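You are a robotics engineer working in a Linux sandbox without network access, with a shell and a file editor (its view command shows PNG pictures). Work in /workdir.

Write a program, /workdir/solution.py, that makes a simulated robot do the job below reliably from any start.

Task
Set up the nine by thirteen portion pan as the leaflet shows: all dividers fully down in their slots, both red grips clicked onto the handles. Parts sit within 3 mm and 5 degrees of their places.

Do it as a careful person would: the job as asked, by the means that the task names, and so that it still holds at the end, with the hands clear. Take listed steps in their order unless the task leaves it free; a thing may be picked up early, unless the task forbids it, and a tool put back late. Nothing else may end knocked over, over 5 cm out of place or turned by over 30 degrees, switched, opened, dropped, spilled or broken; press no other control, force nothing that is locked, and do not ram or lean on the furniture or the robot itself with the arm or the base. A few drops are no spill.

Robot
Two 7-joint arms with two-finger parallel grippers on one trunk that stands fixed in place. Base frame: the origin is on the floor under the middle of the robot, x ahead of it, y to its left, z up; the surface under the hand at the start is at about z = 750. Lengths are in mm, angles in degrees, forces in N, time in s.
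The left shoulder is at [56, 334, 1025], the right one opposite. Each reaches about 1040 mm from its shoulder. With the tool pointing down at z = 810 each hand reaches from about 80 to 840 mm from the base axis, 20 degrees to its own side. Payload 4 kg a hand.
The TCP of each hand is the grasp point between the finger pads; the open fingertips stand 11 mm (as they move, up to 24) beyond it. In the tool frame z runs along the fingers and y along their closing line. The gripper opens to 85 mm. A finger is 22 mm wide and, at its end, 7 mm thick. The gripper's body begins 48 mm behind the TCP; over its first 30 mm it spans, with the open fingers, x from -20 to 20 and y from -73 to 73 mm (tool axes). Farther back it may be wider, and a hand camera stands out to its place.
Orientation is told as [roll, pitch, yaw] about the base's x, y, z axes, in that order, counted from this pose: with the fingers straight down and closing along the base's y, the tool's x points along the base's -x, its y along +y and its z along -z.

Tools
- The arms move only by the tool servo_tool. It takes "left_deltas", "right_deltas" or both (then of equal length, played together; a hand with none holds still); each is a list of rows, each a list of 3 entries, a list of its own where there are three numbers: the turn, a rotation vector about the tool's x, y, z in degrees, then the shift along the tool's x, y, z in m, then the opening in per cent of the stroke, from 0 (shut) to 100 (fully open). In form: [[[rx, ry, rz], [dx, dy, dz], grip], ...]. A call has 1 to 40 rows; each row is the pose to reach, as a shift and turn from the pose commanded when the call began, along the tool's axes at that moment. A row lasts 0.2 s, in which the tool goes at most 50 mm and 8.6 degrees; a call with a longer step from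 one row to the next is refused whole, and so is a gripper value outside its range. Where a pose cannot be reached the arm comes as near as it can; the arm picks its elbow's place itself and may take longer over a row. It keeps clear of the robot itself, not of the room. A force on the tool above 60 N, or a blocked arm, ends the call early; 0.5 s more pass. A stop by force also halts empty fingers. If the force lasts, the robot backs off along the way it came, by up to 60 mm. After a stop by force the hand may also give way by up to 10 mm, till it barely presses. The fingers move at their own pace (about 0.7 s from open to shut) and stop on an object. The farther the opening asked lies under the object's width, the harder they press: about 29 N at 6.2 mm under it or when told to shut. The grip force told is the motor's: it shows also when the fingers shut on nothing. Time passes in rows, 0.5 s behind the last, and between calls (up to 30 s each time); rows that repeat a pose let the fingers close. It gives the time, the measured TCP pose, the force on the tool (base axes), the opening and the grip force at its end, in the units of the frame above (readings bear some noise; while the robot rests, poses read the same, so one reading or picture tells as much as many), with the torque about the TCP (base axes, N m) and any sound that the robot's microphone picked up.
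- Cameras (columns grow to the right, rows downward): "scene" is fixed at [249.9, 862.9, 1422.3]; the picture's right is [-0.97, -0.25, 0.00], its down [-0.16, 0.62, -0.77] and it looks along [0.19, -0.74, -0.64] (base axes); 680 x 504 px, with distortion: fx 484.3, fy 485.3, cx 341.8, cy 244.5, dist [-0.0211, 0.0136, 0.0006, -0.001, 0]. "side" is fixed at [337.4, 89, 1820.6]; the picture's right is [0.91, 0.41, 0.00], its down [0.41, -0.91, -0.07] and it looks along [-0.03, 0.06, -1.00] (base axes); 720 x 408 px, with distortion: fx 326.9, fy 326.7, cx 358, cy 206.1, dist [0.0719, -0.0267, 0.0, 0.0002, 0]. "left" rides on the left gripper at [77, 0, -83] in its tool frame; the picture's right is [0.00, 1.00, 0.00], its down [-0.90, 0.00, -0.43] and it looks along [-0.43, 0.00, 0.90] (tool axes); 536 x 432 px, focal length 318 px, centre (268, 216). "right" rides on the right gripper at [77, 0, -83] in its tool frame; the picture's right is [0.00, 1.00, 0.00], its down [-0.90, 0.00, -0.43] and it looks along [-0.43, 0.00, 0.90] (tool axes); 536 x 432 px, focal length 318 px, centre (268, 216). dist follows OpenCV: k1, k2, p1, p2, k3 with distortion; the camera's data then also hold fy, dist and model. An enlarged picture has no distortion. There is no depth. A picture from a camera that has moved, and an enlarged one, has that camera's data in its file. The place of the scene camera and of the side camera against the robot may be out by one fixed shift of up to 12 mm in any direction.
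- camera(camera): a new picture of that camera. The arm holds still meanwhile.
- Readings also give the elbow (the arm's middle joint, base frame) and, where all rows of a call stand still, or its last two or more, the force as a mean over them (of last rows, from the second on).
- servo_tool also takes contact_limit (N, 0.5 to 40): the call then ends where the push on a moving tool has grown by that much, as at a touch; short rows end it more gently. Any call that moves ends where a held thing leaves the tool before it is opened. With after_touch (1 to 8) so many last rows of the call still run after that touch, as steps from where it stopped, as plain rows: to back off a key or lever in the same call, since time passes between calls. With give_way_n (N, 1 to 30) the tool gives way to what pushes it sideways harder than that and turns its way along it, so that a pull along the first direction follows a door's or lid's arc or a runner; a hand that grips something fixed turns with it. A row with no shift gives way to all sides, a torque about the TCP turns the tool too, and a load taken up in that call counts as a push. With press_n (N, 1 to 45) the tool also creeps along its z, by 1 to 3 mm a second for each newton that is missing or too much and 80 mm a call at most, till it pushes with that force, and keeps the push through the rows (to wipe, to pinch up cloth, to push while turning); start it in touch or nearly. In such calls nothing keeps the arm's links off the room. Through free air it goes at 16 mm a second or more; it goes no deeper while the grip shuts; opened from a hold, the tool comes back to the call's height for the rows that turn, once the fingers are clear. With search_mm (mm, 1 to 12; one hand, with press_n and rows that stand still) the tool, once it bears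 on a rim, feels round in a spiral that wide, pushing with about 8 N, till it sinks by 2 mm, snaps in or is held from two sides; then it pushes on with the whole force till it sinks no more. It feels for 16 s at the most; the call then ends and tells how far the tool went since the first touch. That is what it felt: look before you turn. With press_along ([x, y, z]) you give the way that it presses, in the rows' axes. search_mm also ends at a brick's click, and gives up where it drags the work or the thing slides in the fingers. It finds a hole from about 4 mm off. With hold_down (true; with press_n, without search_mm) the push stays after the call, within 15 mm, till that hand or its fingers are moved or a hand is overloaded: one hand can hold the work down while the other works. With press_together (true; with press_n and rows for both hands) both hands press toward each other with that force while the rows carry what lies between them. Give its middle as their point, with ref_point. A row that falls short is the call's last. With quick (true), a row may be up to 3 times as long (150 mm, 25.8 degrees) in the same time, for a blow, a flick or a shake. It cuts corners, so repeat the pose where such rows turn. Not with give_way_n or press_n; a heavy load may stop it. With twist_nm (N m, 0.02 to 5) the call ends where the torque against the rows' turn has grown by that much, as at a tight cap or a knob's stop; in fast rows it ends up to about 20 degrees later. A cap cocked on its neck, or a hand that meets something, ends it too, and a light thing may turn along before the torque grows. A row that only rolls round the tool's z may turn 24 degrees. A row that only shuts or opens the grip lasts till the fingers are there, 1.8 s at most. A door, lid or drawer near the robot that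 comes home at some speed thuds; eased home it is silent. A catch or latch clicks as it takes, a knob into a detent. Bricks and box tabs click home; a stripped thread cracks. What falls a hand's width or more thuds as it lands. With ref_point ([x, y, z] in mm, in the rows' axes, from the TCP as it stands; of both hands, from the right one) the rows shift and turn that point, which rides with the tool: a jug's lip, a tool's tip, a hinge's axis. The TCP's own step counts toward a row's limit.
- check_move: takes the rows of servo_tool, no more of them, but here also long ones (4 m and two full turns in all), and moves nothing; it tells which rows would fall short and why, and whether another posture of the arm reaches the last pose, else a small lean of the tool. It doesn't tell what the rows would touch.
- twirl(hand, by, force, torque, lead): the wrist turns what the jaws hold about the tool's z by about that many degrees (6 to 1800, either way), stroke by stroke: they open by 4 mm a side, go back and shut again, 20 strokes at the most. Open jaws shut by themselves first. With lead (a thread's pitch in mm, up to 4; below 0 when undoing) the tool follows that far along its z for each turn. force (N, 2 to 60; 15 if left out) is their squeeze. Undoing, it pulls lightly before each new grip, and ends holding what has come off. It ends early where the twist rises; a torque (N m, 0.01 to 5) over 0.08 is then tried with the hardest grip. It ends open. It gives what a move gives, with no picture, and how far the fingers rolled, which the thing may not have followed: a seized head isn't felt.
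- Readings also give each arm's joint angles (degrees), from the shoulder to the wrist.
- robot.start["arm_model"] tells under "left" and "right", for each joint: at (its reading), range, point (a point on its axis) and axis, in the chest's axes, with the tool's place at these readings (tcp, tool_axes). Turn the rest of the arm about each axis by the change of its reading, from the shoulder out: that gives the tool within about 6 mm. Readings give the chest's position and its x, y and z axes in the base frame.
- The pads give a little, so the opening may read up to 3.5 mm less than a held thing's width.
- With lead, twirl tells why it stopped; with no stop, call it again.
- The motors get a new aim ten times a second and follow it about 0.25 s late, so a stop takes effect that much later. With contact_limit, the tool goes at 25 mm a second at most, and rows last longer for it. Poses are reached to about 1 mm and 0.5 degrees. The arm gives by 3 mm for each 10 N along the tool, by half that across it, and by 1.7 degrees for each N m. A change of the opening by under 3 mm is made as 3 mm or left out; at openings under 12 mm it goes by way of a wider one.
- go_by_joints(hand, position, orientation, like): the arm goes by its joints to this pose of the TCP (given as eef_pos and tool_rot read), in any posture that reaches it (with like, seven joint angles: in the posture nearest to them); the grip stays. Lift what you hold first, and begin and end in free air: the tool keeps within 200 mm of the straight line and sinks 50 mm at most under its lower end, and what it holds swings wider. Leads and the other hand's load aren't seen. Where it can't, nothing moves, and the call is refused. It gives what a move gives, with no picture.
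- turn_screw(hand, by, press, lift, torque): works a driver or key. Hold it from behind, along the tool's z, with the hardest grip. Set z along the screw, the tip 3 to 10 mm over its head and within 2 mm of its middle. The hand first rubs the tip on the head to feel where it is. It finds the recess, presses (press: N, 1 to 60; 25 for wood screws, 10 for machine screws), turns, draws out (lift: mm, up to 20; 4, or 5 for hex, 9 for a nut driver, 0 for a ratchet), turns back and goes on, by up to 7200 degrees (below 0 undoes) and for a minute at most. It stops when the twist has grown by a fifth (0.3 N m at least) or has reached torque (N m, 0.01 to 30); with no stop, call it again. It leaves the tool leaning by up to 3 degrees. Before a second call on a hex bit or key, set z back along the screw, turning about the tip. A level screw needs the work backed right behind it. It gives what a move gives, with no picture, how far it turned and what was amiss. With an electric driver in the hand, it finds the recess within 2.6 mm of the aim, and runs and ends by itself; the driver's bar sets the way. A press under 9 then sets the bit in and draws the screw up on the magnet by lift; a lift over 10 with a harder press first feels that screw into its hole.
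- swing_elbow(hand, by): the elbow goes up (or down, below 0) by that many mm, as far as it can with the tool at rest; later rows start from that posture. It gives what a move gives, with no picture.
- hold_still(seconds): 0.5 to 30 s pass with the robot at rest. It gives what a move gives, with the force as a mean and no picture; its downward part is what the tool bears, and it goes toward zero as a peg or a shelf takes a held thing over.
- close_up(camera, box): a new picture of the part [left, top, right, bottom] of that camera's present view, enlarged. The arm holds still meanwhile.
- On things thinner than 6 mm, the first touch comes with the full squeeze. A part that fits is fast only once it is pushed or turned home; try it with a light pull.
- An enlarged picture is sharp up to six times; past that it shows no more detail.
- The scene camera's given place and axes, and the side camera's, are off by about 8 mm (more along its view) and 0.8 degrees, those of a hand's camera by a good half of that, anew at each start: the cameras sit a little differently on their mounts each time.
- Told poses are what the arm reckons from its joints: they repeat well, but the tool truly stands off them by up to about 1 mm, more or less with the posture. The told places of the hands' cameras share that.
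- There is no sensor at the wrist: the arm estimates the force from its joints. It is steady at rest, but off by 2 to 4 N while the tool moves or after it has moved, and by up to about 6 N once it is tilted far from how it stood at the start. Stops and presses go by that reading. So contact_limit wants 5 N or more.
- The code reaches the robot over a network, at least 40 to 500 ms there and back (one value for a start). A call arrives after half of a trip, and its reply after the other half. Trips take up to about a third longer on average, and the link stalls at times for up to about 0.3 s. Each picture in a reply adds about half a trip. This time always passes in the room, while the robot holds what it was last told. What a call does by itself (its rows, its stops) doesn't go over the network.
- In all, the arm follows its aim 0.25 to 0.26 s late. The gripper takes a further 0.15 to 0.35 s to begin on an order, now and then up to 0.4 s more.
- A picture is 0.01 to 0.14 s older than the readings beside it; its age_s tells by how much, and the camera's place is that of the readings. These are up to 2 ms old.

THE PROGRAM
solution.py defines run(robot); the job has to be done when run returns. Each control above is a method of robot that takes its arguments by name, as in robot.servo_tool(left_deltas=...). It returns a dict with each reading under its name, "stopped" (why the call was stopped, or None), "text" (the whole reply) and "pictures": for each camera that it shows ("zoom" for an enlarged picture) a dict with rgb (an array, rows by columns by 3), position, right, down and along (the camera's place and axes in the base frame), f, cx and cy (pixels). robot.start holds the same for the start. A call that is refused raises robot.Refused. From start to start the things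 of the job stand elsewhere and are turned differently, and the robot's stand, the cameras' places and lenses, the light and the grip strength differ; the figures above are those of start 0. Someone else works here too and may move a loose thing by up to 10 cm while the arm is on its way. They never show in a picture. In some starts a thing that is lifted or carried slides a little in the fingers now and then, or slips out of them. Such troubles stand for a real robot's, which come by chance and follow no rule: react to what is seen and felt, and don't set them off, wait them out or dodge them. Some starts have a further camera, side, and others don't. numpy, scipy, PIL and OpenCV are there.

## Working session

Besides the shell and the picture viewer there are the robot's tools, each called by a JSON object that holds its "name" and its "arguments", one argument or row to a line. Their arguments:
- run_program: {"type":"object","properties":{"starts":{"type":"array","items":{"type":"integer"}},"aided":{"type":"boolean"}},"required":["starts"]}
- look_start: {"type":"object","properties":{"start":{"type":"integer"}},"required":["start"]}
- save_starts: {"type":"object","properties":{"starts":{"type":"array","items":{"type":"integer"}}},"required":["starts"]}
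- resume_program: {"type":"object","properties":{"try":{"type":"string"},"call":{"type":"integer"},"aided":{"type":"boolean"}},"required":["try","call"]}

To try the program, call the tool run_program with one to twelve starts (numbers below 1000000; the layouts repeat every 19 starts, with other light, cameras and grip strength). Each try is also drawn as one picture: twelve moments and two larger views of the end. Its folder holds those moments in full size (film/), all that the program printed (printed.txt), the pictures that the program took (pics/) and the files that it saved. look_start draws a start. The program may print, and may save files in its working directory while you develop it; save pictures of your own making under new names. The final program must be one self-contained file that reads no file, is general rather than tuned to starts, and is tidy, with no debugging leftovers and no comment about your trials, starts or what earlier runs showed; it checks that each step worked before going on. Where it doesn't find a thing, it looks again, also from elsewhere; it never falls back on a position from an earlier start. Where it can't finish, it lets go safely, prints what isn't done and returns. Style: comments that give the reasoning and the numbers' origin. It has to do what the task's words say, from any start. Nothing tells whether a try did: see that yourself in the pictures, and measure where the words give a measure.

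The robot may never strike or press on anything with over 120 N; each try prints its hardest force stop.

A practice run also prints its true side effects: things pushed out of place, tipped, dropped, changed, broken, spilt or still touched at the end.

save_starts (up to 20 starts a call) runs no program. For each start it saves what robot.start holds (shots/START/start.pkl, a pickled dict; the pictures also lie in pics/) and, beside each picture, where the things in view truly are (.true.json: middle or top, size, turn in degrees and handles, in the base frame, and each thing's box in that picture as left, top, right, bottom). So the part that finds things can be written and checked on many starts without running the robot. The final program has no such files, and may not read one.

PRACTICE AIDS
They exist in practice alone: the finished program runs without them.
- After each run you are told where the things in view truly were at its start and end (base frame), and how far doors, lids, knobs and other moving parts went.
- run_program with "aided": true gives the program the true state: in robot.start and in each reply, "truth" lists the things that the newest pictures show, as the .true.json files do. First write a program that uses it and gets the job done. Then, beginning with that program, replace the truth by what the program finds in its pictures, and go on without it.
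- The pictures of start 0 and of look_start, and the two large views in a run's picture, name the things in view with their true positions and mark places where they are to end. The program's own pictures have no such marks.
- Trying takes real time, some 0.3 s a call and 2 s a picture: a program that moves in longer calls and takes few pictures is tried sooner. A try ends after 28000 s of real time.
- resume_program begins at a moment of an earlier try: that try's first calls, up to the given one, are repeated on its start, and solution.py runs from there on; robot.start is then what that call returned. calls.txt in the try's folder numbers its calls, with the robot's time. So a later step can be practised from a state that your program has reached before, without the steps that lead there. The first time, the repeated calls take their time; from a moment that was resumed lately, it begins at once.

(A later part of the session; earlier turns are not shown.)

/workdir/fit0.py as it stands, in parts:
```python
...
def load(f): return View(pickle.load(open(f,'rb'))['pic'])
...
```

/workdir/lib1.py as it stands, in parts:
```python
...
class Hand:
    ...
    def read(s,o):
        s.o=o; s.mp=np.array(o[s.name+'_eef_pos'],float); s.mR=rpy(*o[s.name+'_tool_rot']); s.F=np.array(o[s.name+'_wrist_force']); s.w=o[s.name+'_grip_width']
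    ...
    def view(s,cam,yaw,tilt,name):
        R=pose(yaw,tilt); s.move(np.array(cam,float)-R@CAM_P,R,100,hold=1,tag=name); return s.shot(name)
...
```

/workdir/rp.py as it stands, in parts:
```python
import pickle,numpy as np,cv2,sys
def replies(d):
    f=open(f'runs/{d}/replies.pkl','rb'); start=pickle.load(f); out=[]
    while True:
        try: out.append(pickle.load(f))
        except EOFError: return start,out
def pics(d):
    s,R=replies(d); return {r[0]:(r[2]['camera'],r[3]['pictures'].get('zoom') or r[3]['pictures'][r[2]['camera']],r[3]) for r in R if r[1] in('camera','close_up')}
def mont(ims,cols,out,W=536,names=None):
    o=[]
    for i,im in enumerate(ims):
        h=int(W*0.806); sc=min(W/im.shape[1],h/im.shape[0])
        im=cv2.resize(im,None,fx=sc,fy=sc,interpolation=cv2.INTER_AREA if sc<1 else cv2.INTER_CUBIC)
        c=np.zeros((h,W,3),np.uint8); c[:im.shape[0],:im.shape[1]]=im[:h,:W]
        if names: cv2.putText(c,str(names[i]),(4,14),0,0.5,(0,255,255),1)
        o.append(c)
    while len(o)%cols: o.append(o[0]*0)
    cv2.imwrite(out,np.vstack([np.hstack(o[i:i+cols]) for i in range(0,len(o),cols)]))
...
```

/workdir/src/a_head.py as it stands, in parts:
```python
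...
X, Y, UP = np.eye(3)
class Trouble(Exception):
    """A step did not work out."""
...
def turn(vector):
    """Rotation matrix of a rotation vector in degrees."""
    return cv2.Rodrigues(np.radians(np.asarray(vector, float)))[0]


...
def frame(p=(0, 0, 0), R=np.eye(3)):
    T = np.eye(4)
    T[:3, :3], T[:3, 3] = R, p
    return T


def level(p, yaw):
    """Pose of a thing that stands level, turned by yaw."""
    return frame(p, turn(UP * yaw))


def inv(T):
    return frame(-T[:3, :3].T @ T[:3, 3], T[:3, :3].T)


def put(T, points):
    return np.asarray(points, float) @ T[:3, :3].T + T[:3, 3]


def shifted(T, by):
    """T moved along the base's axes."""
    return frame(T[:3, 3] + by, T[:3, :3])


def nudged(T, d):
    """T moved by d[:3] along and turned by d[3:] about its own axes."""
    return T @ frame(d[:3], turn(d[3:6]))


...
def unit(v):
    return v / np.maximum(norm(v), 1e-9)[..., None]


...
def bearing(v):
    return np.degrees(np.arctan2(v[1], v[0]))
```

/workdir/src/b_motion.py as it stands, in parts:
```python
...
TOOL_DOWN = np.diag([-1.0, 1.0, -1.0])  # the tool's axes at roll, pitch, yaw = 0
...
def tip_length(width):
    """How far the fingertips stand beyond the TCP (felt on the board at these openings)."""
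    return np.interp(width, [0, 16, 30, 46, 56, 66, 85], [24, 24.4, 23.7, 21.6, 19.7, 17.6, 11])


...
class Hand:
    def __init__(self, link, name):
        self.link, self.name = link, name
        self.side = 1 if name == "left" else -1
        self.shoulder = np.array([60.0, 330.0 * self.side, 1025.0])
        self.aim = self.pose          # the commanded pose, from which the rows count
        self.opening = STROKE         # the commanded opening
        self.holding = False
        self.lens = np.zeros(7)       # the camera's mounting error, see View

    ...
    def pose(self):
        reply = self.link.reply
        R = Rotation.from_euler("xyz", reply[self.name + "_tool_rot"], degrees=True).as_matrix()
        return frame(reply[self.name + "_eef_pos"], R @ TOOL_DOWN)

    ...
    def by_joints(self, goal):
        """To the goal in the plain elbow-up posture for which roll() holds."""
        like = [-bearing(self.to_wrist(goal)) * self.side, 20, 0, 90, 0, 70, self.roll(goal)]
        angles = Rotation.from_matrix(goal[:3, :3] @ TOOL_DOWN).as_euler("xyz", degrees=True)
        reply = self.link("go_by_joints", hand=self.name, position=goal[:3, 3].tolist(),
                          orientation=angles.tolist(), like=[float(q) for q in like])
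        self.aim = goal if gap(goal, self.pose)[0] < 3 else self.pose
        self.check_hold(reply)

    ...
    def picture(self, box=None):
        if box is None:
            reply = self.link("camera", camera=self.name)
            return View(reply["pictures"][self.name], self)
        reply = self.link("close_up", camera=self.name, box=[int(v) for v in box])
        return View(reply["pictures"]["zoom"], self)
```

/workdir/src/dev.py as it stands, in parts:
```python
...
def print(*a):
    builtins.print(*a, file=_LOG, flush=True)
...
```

View /workdir/v/a.png

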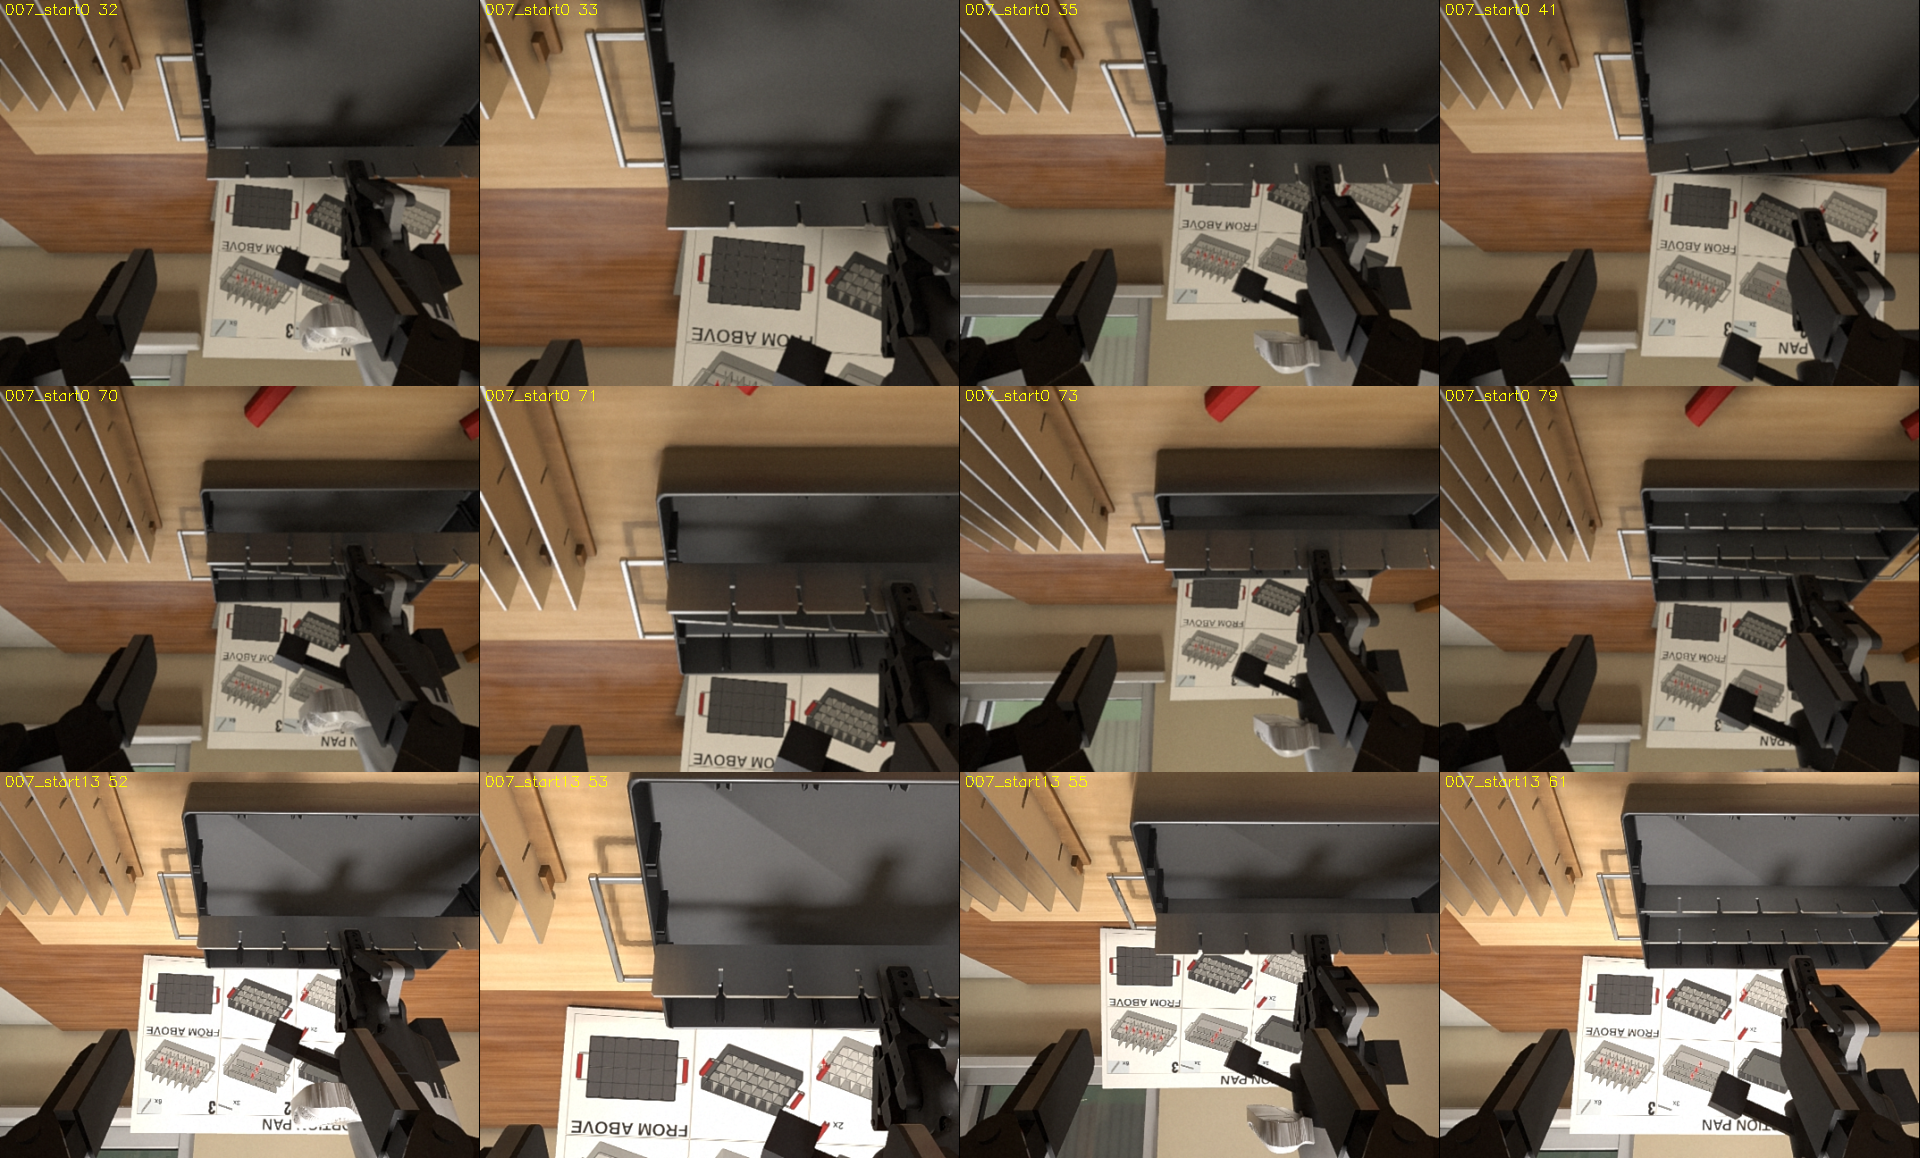

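```bash
cd /workdir && cat > src/a_parts.py <<'E'

# ---------------------------------------------------------------- the parts
# Sizes as measured in the hand cameras' pictures and by touch.

TABLE_Z = 750.0
BOARD_Z = TABLE_Z + 12
# The pan's frame lies on the board, under the pan's middle, with y from handle to handle.
RIM = np.array([116.0, 166.5])    # half sizes of the middle line of its 3 mm wall
RIM_TOP, PAN_FLOOR = 54.0, 4.0
HANDLE_Y, HANDLE_Z, HANDLE_HALF = 200.0, 46.5, 50.0
# A divider's frame lies in its middle, with x along it and z to the edge that ends on top.
HALF_HEIGHT, HALF_THICK = 23.0, 1.0
RACK_TOP = BOARD_Z + 54           # top edge of a divider that stands in its rack
LONG_AT = (np.arange(3) - 1) * 229 / 4      # the slots divide the inside evenly
SHORT_AT = (np.arange(6) - 2.5) * 330 / 7


class Kind:
    """One sort of divider: its outline, and the poses of its slots in the pan's frame."""

    def __init__(self, name, length, notches, notch_side, slots):
        self.name, self.half, self.notches, self.slots = name, length / 2, notches, slots
        a, h = self.half, HALF_HEIGHT
        corners = [(-a + 3, h), (-a, h - 3), (-a, 3 - h), (3 - a, -h),
                   (a - 3, -h), (a, 3 - h), (a, h - 3), (a - 3, h)]
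        for at in notches[::-1]:  # 3.2 wide, half the height deep, with a 9.5 wide mouth
            corners += [(at + 4.75, h), (at + 1.6, h - 5), (at + 1.6, 0),
                        (at - 1.6, 0), (at - 1.6, h - 5), (at - 4.75, h)]
        points, outward = [], []
        for (x0, z0), (x1, z1) in zip(corners, corners[1:] + corners[:1]):
            size = np.hypot(x1 - x0, z1 - z0)
            # The few edges across the divider are sampled closely: only they fix it lengthwise.
            count = int(size / (6 if z0 == z1 else 2.5))
            for share in (np.arange(count) + 0.5) / max(count, 1):
                points.append([x0 + share * (x1 - x0), 0, (z0 + share * (z1 - z0)) * notch_side])
                outward.append([(z1 - z0) / size, 0, (x0 - x1) / size * notch_side])
        self.points, self.outward = np.array(points), np.array(outward)


LONG = Kind("long", 328, SHORT_AT, 1, [level([x, 0, PAN_FLOOR + HALF_HEIGHT], 90) for x in LONG_AT[::-1]])
SHORT = Kind("short", 227, LONG_AT, -1, [level([0, y, PAN_FLOOR + HALF_HEIGHT], 0) for y in SHORT_AT[::-1]])


def gripper_pieces(width):
    """The gripper as convex pieces (corner points, tool frame), measured in its camera's pictures."""
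    tip, y = tip_length(width), width / 2
    shapes = [(11, [(y, tip), (y + 7, tip), (y + 9, tip - 30), (y + 13, tip - 38), (y, tip - 38)]),
              (14, [(y, tip - 38), (y + 13, tip - 36), (y + 32, tip - 47), (y + 32, tip - 58), (y, tip - 52)]),
              (20, [(y + 1, tip - 42), (y + 14, tip - 42), (y + 32, tip - 55), (73, -68), (73, -95), (5, -95)])]
    pieces = [np.array([[s * x, side * a, b] for a, b in outline for s in (-1, 1)])
              for x, outline in shapes for side in (-1, 1)]
    for spans in (((-22, 22), (-40, 40), (-80, -48)),       # palm
                  ((-45, 45), (-45, 45), (-310, -78)),      # body and wrist
                  ((-80, 80), (-45, 45), (-230, -105)),     # what stands out from them
                  ((45, 105), (-45, 45), (-120, -76))):     # the camera
        pieces.append(np.array(list(itertools.product(*spans)), float))
    return pieces

E
cat > src/c_view.py <<'E'

# ---------------------------------------------------------------- pictures

class View:
    """A hand camera's picture, with the camera's place.

    hand.lens corrects the told camera: a shift and a turn in its own axes, and
    the focal length in per cent.
    """

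    def __init__(self, picture, hand):
        self.hand = hand
        self.rgb = picture["rgb"].astype(np.float32)
        axes = np.array([picture["right"], picture["down"], picture["along"]]).T
        self.told = frame(picture["position"], Rotation.from_matrix(axes).as_matrix())
        self.f = picture["f"]
        self.centre = np.array([picture["cx"], picture["cy"]]) - 0.5  # pixel middles are whole numbers here
        self.size = np.array(self.rgb.shape[1::-1])
        self.warmth = self.rgb[..., 0] - self.rgb[..., 2]  # wood is warm, pan and steel are not
        # Edge strengths are taken on the root of the brightness, which evens out the grain.
        root = cv2.GaussianBlur(np.sqrt(self.rgb + 4), (0, 0), 0.8)
        self.slopes = np.dstack([cv2.Sobel(root, -1, 1, 0, scale=1 / 8), cv2.Sobel(root, -1, 0, 1, scale=1 / 8)])
        self.open = np.ones(self.rgb.shape[:2], np.uint8)
        self.hide(hand, 6)

    def hide(self, hand, count=None):
        """Takes what a gripper covers out of the picture."""
        for piece in gripper_pieces(hand.width)[:count]:
            corners = put(inv(self.camera()) @ hand.pose, piece)
            if corners[:, 2].max() > 5:
                pixels = self.centre + self.f * corners[:, :2] / np.maximum(corners[:, 2:], 5)
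                hull = cv2.convexHull(np.clip(pixels, -2e4, 2e4).astype(np.int32))
                cv2.fillConvexPoly(self.open, hull, 0)
                cv2.polylines(self.open, [hull], True, 0, 7)
        return self

    def camera(self, lens=None):
        return nudged(shifted(self.told, self.hand.offset), self.hand.lens if lens is None else lens)

    @property
    def eye(self):
        return self.camera()[:3, 3]

    def focal(self, lens=None):
        return self.f * (1 + (self.hand.lens if lens is None else lens)[6] / 100)

    def pixels(self, points, lens=None):
        local = put(inv(self.camera(lens)), points)
        return self.centre + self.focal(lens) * local[..., :2] / np.maximum(local[..., 2:], 1)

    def rays(self, pixels):
        flat = (np.asarray(pixels) - self.centre) / self.focal()
        return unit(np.concatenate([flat, np.ones_like(flat[..., :1])], -1) @ self.camera()[:3, :3].T)

    def on_level(self, pixels, z):
        rays = self.rays(pixels)
        return self.eye + rays * ((z - self.eye[2]) / np.minimum(rays[..., 2:], -1e-3))

    def shows(self, pixels):
        inside = ((pixels > 2) & (pixels < self.size - 3)).all(-1)
        u, v = np.moveaxis(np.clip(pixels + 0.5, 0, self.size - 1).astype(int), -1, 0)
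        return inside & (self.open[v, u] > 0)

    def normals(self, points, tangents):
        """The pixels of points on edges, and unit vectors across these edges in the picture."""
        pixels = self.pixels(points)
        along = unit(self.pixels(points + tangents) - pixels)
        return pixels, np.stack([along[..., 1], -along[..., 0]], -1)

    def from_above(self, image, origin, shape, scale, z):
        """The image redrawn as a map of the level z (rows along x), and where that map is valid."""
        grid = np.stack(np.meshgrid(np.arange(shape[0]), np.arange(shape[1]), [0], indexing="ij"), -1)[:, :, 0]
        pixels = self.pixels(grid * scale + [origin[0], origin[1], z])
        return sample(image, pixels), self.shows(pixels)


def sample(image, pixels):
    """The image's values at any array of pixel places, interpolated."""
    flat = pixels.reshape(-1, 2).astype(np.float32)
    rows = np.concatenate([flat, np.zeros((-len(flat) % 1024, 2), np.float32)]).reshape(-1, 1024, 2)
    values = cv2.remap(image, rows, None, cv2.INTER_LINEAR, borderMode=cv2.BORDER_REPLICATE)
    return values.reshape(-1, *image.shape[2:])[:len(flat)].reshape(*pixels.shape[:-1], *image.shape[2:])


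def peaks(profiles, offsets):
    """Place and height of each row's maximum; the height is 0 where that lies at the row's end."""
    rows, best = np.arange(len(profiles)), profiles.argmax(1)
    k = np.clip(best, 1, len(offsets) - 2)
    a, b, c = profiles[rows, k - 1], profiles[rows, k], profiles[rows, k + 1]
    place = offsets[k] + (offsets[1] - offsets[0]) * np.clip(0.5 * (a - c) / np.minimum(a - 2 * b + c, -1e-9), -1, 1)
    return place, np.where(k == best, b, 0)


# ---------------------------------------------------------------- the pan

def rim_samples():
    """Points on the rim's middle line and the outward direction at each, in the pan's frame."""
    points, outward = [], []
    for axis, side in itertools.product((0, 1), (-1, 1)):
        reach = RIM[1 - axis] - 14  # short of the rounded corners
        for along in np.linspace(-reach, reach, int(reach / 3)):
            outward.append(np.eye(3)[axis] * side)
            points.append(outward[-1] * RIM[axis] + np.eye(3)[1 - axis] * along + UP * (RIM_TOP - 1.5))
    return np.array(points), np.array(outward)


RIM_POINTS, RIM_OUTWARD = rim_samples()


class RimEdges:
    """Where a picture shows the step from the dark pan to the wood, near the rim of a guessed pose."""

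    def __init__(self, view, pan, reach):
        eye = put(inv(pan), view.eye)
        tangents = np.cross(UP, RIM_OUTWARD)
        # The rim is round, so its outline lies beside its middle line, square to the line of sight.
        aside = unit(np.cross(tangents, eye - RIM_POINTS))
        points = RIM_POINTS + 1.3 * aside
        pixels, normals = view.normals(put(pan, points), tangents @ pan[:3, :3].T)
        normals *= np.sign(((view.pixels(put(pan, points + aside)) - pixels) * normals).sum(1))[:, None]
        offsets = np.arange(-reach - 3, reach + 3.01, 0.5)
        along = np.stack([-normals[:, 1], normals[:, 0]], 1)[:, None, None] * np.arange(-2, 3)[:, None]
        places = pixels[:, None, None] + offsets[:, None, None] * normals[:, None, None] + along
        rise = ndimage.gaussian_filter1d(sample(view.warmth, places).mean(2), 1.5, axis=1, order=1) * 2
        place, height = peaks(rise[:, 6:-6], offsets[6:-6])
        # A wall that is seen from outside mirrors the wood and has no such step.
        expected = view.shows(pixels) & (((eye - RIM_POINTS) * RIM_OUTWARD).sum(1) < 25)
        found = expected & (height > 3)
        self.view, self.expected = view, expected.sum()
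        self.points, self.outward = points[found], RIM_OUTWARD[found]
        self.pixels, self.normals = (pixels + place[:, None] * normals)[found], normals[found]

    def misses(self, pan, lens=None):
        return ((self.view.pixels(put(pan, self.points), lens) - self.pixels) * self.normals).sum(1)


def slid(pose, d):
    """The pose moved by d = (x, y, yaw) in its own level."""
    return pose @ level([d[0], d[1], 0], d[2])


def solve(residuals, count):
    return least_squares(residuals, np.zeros(count), loss="soft_l1", f_scale=0.3, max_nfev=12).x


def fit_pan(view, guess, reach=8):
    """The pan's pose in this picture, or None if its rim is not near the guess."""
    pan = guess
    for span in (reach, 3, 2):
        edges = RimEdges(view, pan, span)
        if len(edges.points) < 20:
            return None
        # A side that is not in view leaves the guess as it is.
        pan = slid(pan, solve(lambda d: np.r_[edges.misses(slid(pan, d)), 0.15 * d], 3))
    good = np.abs(RimEdges(view, pan, 2).misses(pan)) < 0.7
    return pan if good.sum() > max(20, 0.4 * edges.expected) else None


def search_pan(view):
    """A rough pose of the pan: the rectangle of its size that is cool inside and warm all round."""
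    scale, origin, shape = 3.0, np.array([100.0, -600.0]), (290, 420)
    hue = view.warmth / (view.rgb[..., 0] + view.rgb[..., 2] + 20)
    warm, valid = view.from_above(np.clip(hue, 0.05, 0.25) / 0.2, origin, shape, scale, BOARD_Z + RIM_TOP)
    best = (0.0, None)
    for yaw in range(-60, 61, 2):
        sides = []
        for outward in (X, -X, Y, -Y):
            middle = RIM_POINTS[RIM_OUTWARD @ outward > 0][::2]
            steps = np.zeros(shape, np.float32)
            pad = 80
            padded, seen = np.pad(warm, pad), np.pad(valid, pad)
            for point in middle:
                (a, b), (c, d) = (np.rint((turn(UP * yaw) @ (point + outward * k))[:2] / scale).astype(int) + pad
                                  for k in (7, -5))
                outer, inner = np.s_[a:a + shape[0], b:b + shape[1]], np.s_[c:c + shape[0], d:d + shape[1]]
                steps += (padded[outer] - padded[inner]) * (seen[outer] & seen[inner])
            sides.append(steps / len(middle))
        score = np.sort(sides, 0)[1:3].mean(0) + np.mean(sides, 0)  # one side may be hidden
        if score.max() > best[0]:
            cell = np.unravel_index(score.argmax(), shape)
            best = (score.max(), level([*(origin + scale * np.array(cell)), BOARD_Z], yaw))
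    return best[1] if best[0] > 0.6 else None


def calibrate(hand, views, pan):
    """Fits the hand's lens to several views of the rim, and returns the pan's pose.

    The priors: the mount is off by some 5 mm and 0.5 degrees, and each single
    reading of the arm by some 0.3 mm and 0.06 degrees.
    """
    mount = 0.3 / np.array([3, 3, 8, 0.5, 0.5, 0.5, 0.3])
    reading = 0.3 / np.array([0.3, 0.3, 0.3, 0.06, 0.06, 0.06])
    own = np.zeros((len(views), 6))
    for reach in (16, 10, 5, 3, 3):
        edges = [RimEdges(view, pan, reach) for view in views]

        def residuals(d):
            lens, each = hand.lens + d[3:10], own + d[10:].reshape(-1, 6)
            misses = [e.misses(slid(pan, d), lens + np.r_[extra, 0]) for e, extra in zip(edges, each)]
            return np.concatenate(misses + [mount * lens, (reading * each).ravel()])

        d = solve(residuals, 10 + own.size)
        pan, hand.lens, own = slid(pan, d), hand.lens + d[3:10], own + d[10:].reshape(-1, 6)
    if any(fit_pan(view, pan, 3) is None for view in views):
        raise Trouble(f"the {hand.name} camera's views of the pan do not agree")
    return pan

E
python - <<'E'
s=open('/workdir/src/b_motion.py').read()
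s=s.replace("""        self.aim = self.pose          # the commanded pose, from which the rows count
""","""        self.offset = np.zeros(3)     # brings this arm's told places into line with the other's
        self.aim = self.pose          # the commanded pose, from which the rows count
""").replace("""return frame(reply[self.name + "_eef_pos"], R @ TOOL_DOWN)""","""return frame(reply[self.name + "_eef_pos"] + self.offset, R @ TOOL_DOWN)""")
open('/workdir/src/b_motion.py','w').write(s)
E
cat > off.py <<'E'
import glob,pickle,sys,time,os
from rp import *
for f in ['a_head','a_parts','b_motion','c_view','d_plates','e_grips','f_plan']:
    if os.path.exists(f'src/{f}.py'): exec(compile(open(f'src/{f}.py').read(),f,'exec'))
np.set_printoptions(precision=2,suppress=True,linewidth=200)
class FakeHand:
    def __init__(s,name): s.name=name; s.lens=np.zeros(7); s.offset=np.zeros(3); s.side=1 if name=='left' else -1
def oldview(f,hands):
    d=pickle.load(open(f,'rb')); h=hands[d['hand']]; h.pose=frame(d['p']+h.offset,d['R']); h.width=d['w']; v=View(d['pic'],h); v.truth=d['truth']; v.tool=h.pose; return v
def newview(rec,hands):
    name,pic,o=rec
    for n,h in hands.items():
        h.pose=frame(o[n+'_eef_pos']+h.offset,Rotation.from_euler('xyz',o[n+'_tool_rot'],degrees=True).as_matrix()@TOOL_DOWN); h.width=o[n+'_grip_width']
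    v=View(pic,hands[name]); v.truth=o.get('truth'); v.tool=hands[name].pose; return v
def two(): return {n:FakeHand(n) for n in ('left','right')}
def xyy(T): return None if T is None else np.r_[T[:2,3],bearing(T[:3,0])]
def canvas(v,k=2,gam=.7):
    im=(255*(v.rgb[...,::-1]/255)**gam).astype(np.uint8); im[v.open==0]=im[v.open==0]//2+np.array([0,40,0],np.uint8); return cv2.resize(im,None,fx=k,fy=k,interpolation=cv2.INTER_CUBIC)
def dots(im,px,k=2,col=(0,0,255),r=1):
    for p in px:
        if abs(p).max()<5000: cv2.circle(im,tuple(np.round(((p+.5)*k-.5)*16).astype(int)),int(r*16),col,-1,cv2.LINE_AA,4)
E
cat > t2.py <<'E'
from off import *
out={}
for d in ['004_start0']+[f'005_start{i}' for i in (1,2,3,8,13,16)]:
    H=two(); t=time.time()
    ov=oldview(f'runs/{d}/006_over.pkl',H); g=search_pan(ov); tr=[x for x in ov.truth if x['name']=='portion pan'][0]
    print(d,'truth',tr['centre'],tr['yaw'],'coarse',xyy(g),round(time.time()-t,1))
    for n,ids in (('left',(7,8,9,10)),('right',(1,2,3,4))):
        V=[oldview(f'runs/{d}/{i:03d}_cal.pkl',H) for i in ids]; t=time.time()
        p=calibrate(H[n],V,g); print('  ',n,xyy(p),H[n].lens,round(time.time()-t,1),[ (xyy(fit_pan(v,p))-xyy(p)) for v in V]); g=p; out[d,n]=(H[n].lens,p)
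pickle.dump(out,open('v/cal.pkl','wb'))
H=two(); P=pics('007_start0'); v=newview(P[32],H).hide(H['left']); a=canvas(v,1)
b=canvas(oldview('runs/004_start0/015_above.pkl',H),1); c=canvas(oldview('runs/006_start0/003_lifted.pkl',H),1); v=newview(P[35],H).hide(H['left'])
mont([a,b,c,canvas(v,1)],2,'v/a.png',700)
E
python t2.py
```

```text
004_start0 truth [448.0, 162.0, 789.0] -89.0 coarse [445. 162.   0.] 1.0
   left [448.14 162.47   1.15] [ 0.43  1.25  8.44  0.35 -0.18 -0.09  0.04] 0.3 [array([-0.12,  0.35, -0.01]), array([0.18, 0.24, 0.02]), array([-0.18, -0.2 , -0.01]), array([-0.54,  0.09, -0.02])]
   right [449.23 162.38   0.73] [-3.95 -1.98 -7.41  0.32 -0.33  0.58  0.  ] 0.3 [array([-0.12,  0.04,  0.01]), array([-0.21, -0.51,  0.02]), array([-0.04,  0.15,  0.  ]), array([-0.24,  0.49, -0.  ])]
005_start1 truth [604.0, 19.0, 789.0] -90.0 coarse [607.  24.   0.] 0.9
   left [603.26  17.77  -0.21] [ 5.    0.9  -6.65 -0.15 -0.18  0.31 -0.39] 0.3 [array([ 0.28,  0.24, -0.04]), array([0.48, 0.01, 0.01]), array([-0.16,  0.29,  0.02]), array([-0.71,  0.43, -0.01])]
   right [605.12  18.51  -0.02] [ 2.63 -0.15 -0.46  0.34  0.4  -0.17 -0.04] 0.3 [array([-0.41,  0.02, -0.03]), array([-0.14, -0.29,  0.02]), array([0.06, 0.31, 0.01]), array([-0.13,  0.36,  0.  ])]
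005_start2 truth [492.0, 10.0, 789.0] -90.0 coarse [490.   3.   0.] 0.9
   left [492.48   8.43  -0.59] [ -0.14  -3.36 -11.94   0.16  -0.1    0.55  -0.36] 0.3 [array([ 0.02,  0.32, -0.02]), array([-0.08,  0.1 ,  0.  ]), array([-0.63, -0.42, -0.04]), array([-0.01, -0.18,  0.06])]
   right [492.84  10.15  -0.12] [ 3.96  4.46  6.12  0.34  0.17 -0.33  0.29] 0.3 [array([-0.02, -0.85,  0.02]), array([-0.18, -0.34, -0.01]), array([-0.19,  0.64,  0.02]), array([-0.92, -0.08,  0.01])]
005_start3 truth [450.0, 94.0, 789.0] -90.0 coarse [448.  99.   0.] 0.9
   left [451.62  95.02  -0.03] [ 1.47 -1.44 -1.01 -0.01 -0.02  0.67 -0.1 ] 0.3 [array([-0.39,  0.24,  0.04]), array([ 0.06,  0.04, -0.01]), array([-0.15, -0.07, -0.01]), array([-0.15, -0.71, -0.01])]
   right [451.1   95.32  -0.21] [ 2.19  4.49 -8.47 -0.07 -0.48  0.44 -0.06] 0.3 [array([-0.08, -0.01,  0.  ]), array([ 0.13, -0.53,  0.02]), array([-0.18,  0.17,  0.  ]), array([-0.52, -0.08, -0.01])]
005_start8 truth [446.0, 0.0, 789.0] -90.0 coarse [445.  -3.   0.] 0.9
   left [445.85  -0.28  -0.19] [-2.96  1.03 -2.16  0.02  0.14  0.13 -0.06] 0.3 [array([-0.19, -0.06, -0.03]), array([-0.1 , -0.14, -0.03]), array([0.06, 0.04, 0.02]), array([ 0.1 , -0.19,  0.09])]
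   right [446.8   -0.49  -0.13] [ 1.78 -1.29 -0.78  0.27  0.11  0.01  0.15] 0.3 [array([-0.28,  0.02,  0.  ]), array([ 0.04, -0.13,  0.01]), array([ 0.05,  0.1 , -0.  ]), array([-0.31,  0.06,  0.  ])]
005_start13 truth [645.0, 143.0, 789.0] -90.0 coarse [643. 135.   0.] 1.0
   left [645.78 143.29  -0.5 ] [  0.37   1.49 -12.5    0.34  -0.04   0.26  -0.01] 0.3 [array([-0.18,  0.35, -0.02]), array([-0.04, -0.14, -0.  ]), array([-0.14, -0.2 , -0.01]), array([-0.  , -0.13,  0.03])]
   right [645.11 143.73  -0.02] [ 0.71 -4.01  2.54 -0.24  0.24 -0.07  0.23] 0.3 [array([-0.25, -0.27,  0.01]), array([-0.13, -0.26,  0.  ]), array([-0.14,  0.37,  0.03]), array([-0.35,  0.3 , -0.04])]
005_start16 truth [645.0, -20.0, 789.0] -89.0 coarse [637. -21.   0.] 1.0
   left [644.92 -20.86   0.37] [-2.46 -3.25 -3.3   0.39  0.15  0.36  0.06] 0.3 [array([-0.1 ,  0.21, -0.  ]), array([-0.28,  0.11, -0.02]), array([-0.04, -0.16,  0.03]), array([-0.21, -0.36,  0.  ])]
   right [646.21 -20.01   0.62] [ 3.25  6.44  5.68 -0.69  0.28 -0.15  0.03] 0.3 [array([-0.05, -0.39,  0.02]), array([ 0.19, -0.2 , -0.03]), array([-0.21,  0.07,  0.03]), array([-0.36,  0.09,  0.  ])]Traceback (most recent call last):
  File "/workdir/t2.py", line 11, in <module>
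    H=two(); P=pics('007_start0'); v=newview(P[32],H).hide(H['left']); a=canvas(v,1)
                                     ~~~~~~~^^^^^^^^^
  File "/workdir/off.py", line 13, in newview
    h.pose=frame(o[n+'_eef_pos']+h.offset,Rotation.from_euler('xyz',o[n+'_tool_rot'],degrees=True).as_matrix()@TOOL_DOWN); h.width=o[n+'_grip_width']
                 ~^^^^^^^^^^^^^^
KeyError: 'left_eef_pos'
```

View /workdir/v/a.png

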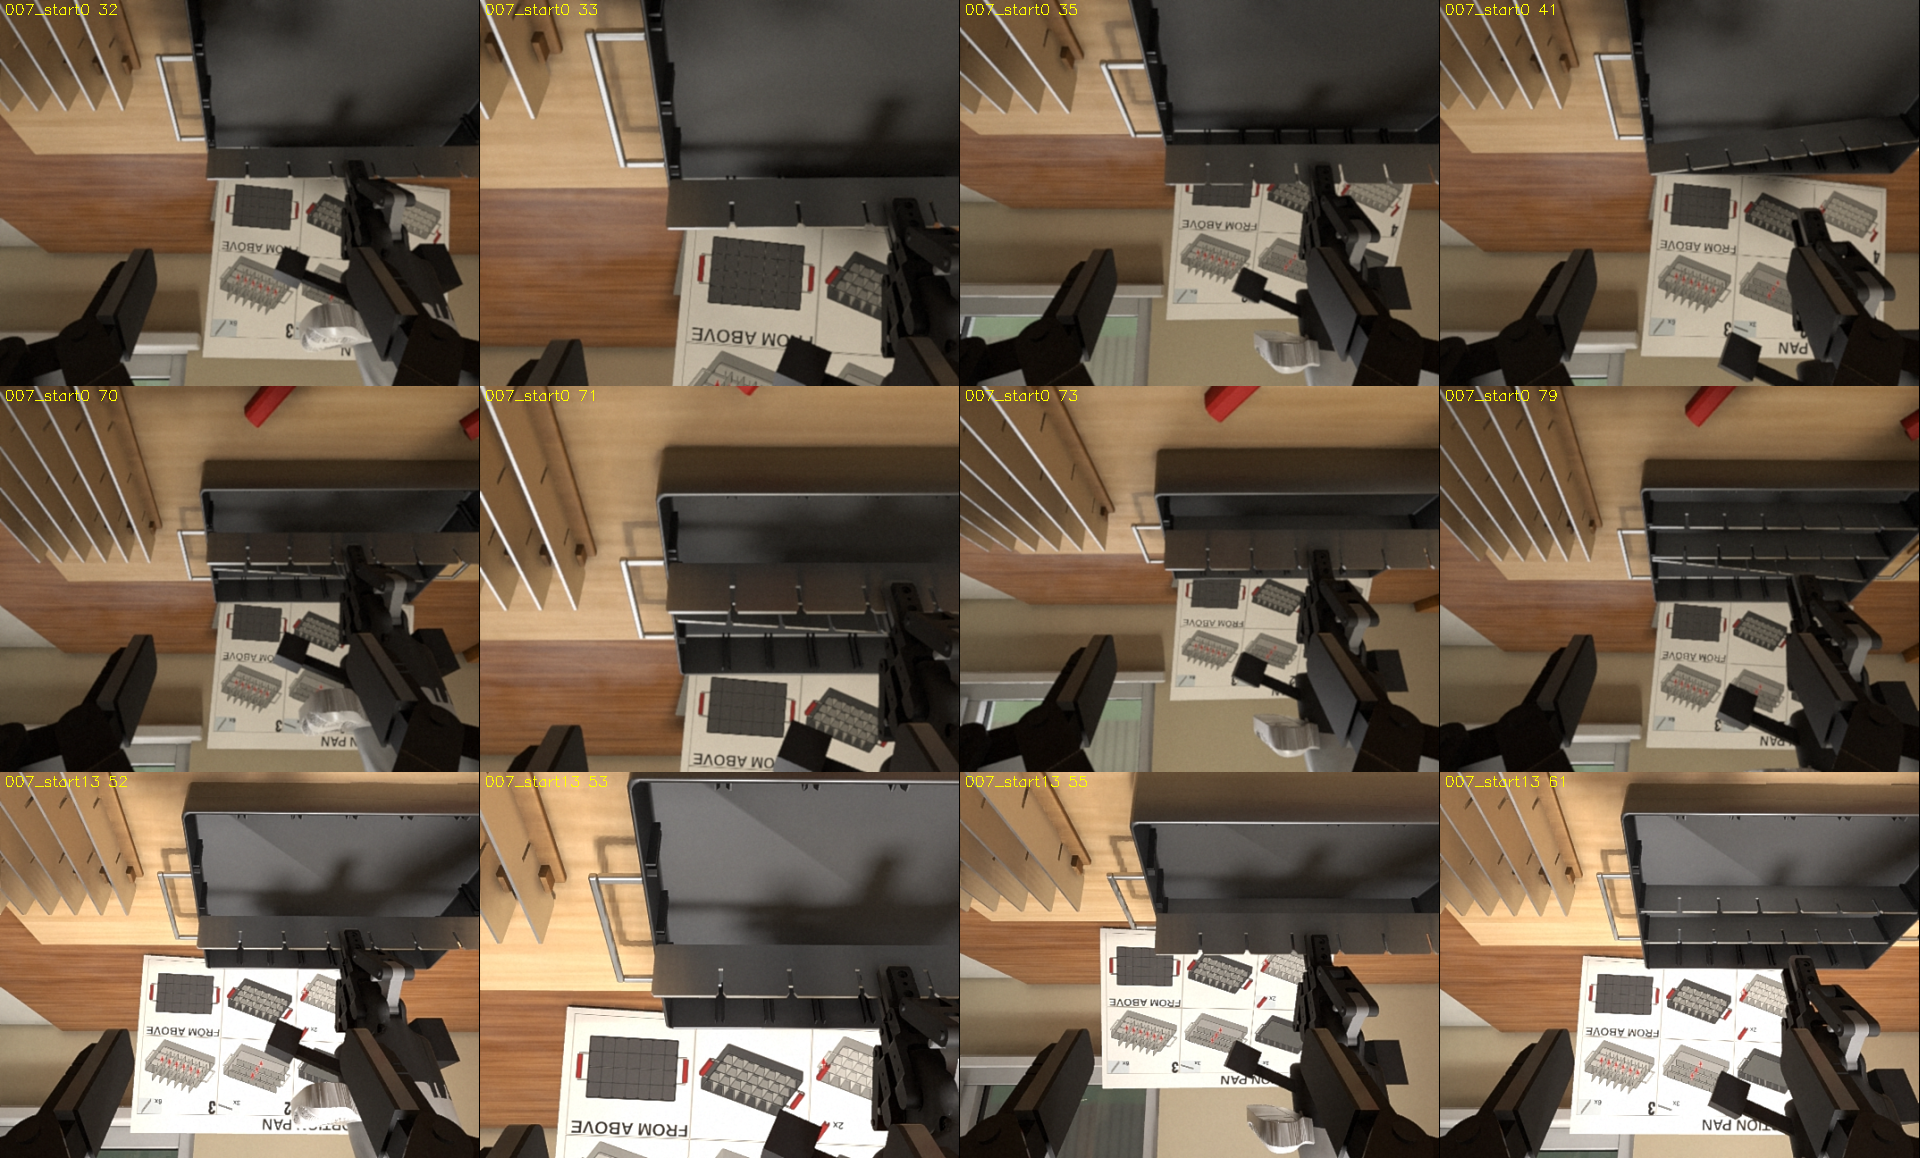

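```bash
cd /workdir && python - <<'E'
s=open('rp.py').read()
a=s.index('def pics'); b=s.index('def mont')
s=s[:a]+'''def pics(d):
    last,R=replies(d); out={}
    for r in R:
        if r[0]=='refused': continue
        if 'left_eef_pos' in r[3]: last=r[3]
        if r[1] in('camera','close_up'): out[r[0]]=(r[2]['camera'],r[3]['pictures'].get('zoom') or r[3]['pictures'][r[2]['camera']],{**last,**r[3]})
    return out
'''+s[b:]
s=s.replace("import pickle,numpy as np,cv2,sys","import pickle,numpy as np,cv2,sys,os\nif os.path.exists('v/a.png'): os.remove('v/a.png')")
open('rp.py','w').write(s)
E
cat > t3.py <<'E'
from off import *
ims=[]
for d,ids in (('007_start0',(32,33,35,70)),('007_start13',(52,53,55,72))):
    H=two(); P=pics(d); g=search_pan(newview(P[13],H))
    for n,ii in (('left',(15,17,19,21)),('right',(4,6,8,10))):
        p=calibrate(H[n],[newview(P[i],H) for i in ii],g); print(n,xyy(p),H[n].lens); g=p
    for i in ids:
        v=newview(P[i],H).hide(H['left']); im=canvas(v,2)
        T=H['left'].pose; tilt=np.degrees(np.arccos(-T[2,2])); pl=T@frame([0,0,24],turn(-Y*round(tilt/5)*5)@TOOL_DOWN)@frame([0,0,-1])
        dots(im,v.pixels(put(pl,LONG.points))); e=RimEdges(v,p,4); dots(im,e.pixels,col=(0,255,255)); print(i,xyy(fit_pan(v,p)),e.expected,len(e.points))
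        ims.append(im)
mont([ims[i] for i in (0,1,6,7)],2,'v/a.png',900)
E
python t3.py
```

```text
left [448.14 162.44   1.03] [ 0.6   1.14  8.42  0.34 -0.21  0.04 -0.01]
right [449.22 162.45   0.86] [-4.11 -2.02 -7.48  0.31 -0.32  0.47  0.01]
32 [454.96 163.59   0.7 ] 76 68
33 [453.43 163.71   0.91] 54 39
35 None 78 34
70 [446.29 162.95   0.91] 58 50
left [645.78 143.03  -0.46] [  0.72   1.15 -12.33   0.34  -0.05   0.21  -0.04]
right [645.33 143.74   0.05] [ 0.93 -4.2   2.54 -0.26  0.25 -0.14  0.31]/workdir/t3.py:9: RuntimeWarning: invalid value encountered in arccos
  T=H['left'].pose; tilt=np.degrees(np.arccos(-T[2,2])); pl=T@frame([0,0,24],turn(-Y*round(tilt/5)*5)@TOOL_DOWN)@frame([0,0,-1])
Traceback (most recent call last):
  File "/workdir/t3.py", line 9, in <module>
    T=H['left'].pose; tilt=np.degrees(np.arccos(-T[2,2])); pl=T@frame([0,0,24],turn(-Y*round(tilt/5)*5)@TOOL_DOWN)@frame([0,0,-1])
                                                                                       ~~~~~^^^^^^^^
ValueError: cannot convert float NaN to integer
```

View /workdir/v/a.png

```text
The path /workdir/v/a.png does not exist. Please provide a valid path.
```

```bash
cd /workdir && sed -i 's/np.arccos(-T\[2,2\])/np.arccos(min(1,-T[2,2]))/' t3.py && python t3.py | tail -4
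```

```text
52 None 75 39
53 [640.85 144.38   0.03] 62 42
55 [652.92 144.38  -0.2 ] 86 41
72 [641.03 144.31   0.2 ] 77 68
```

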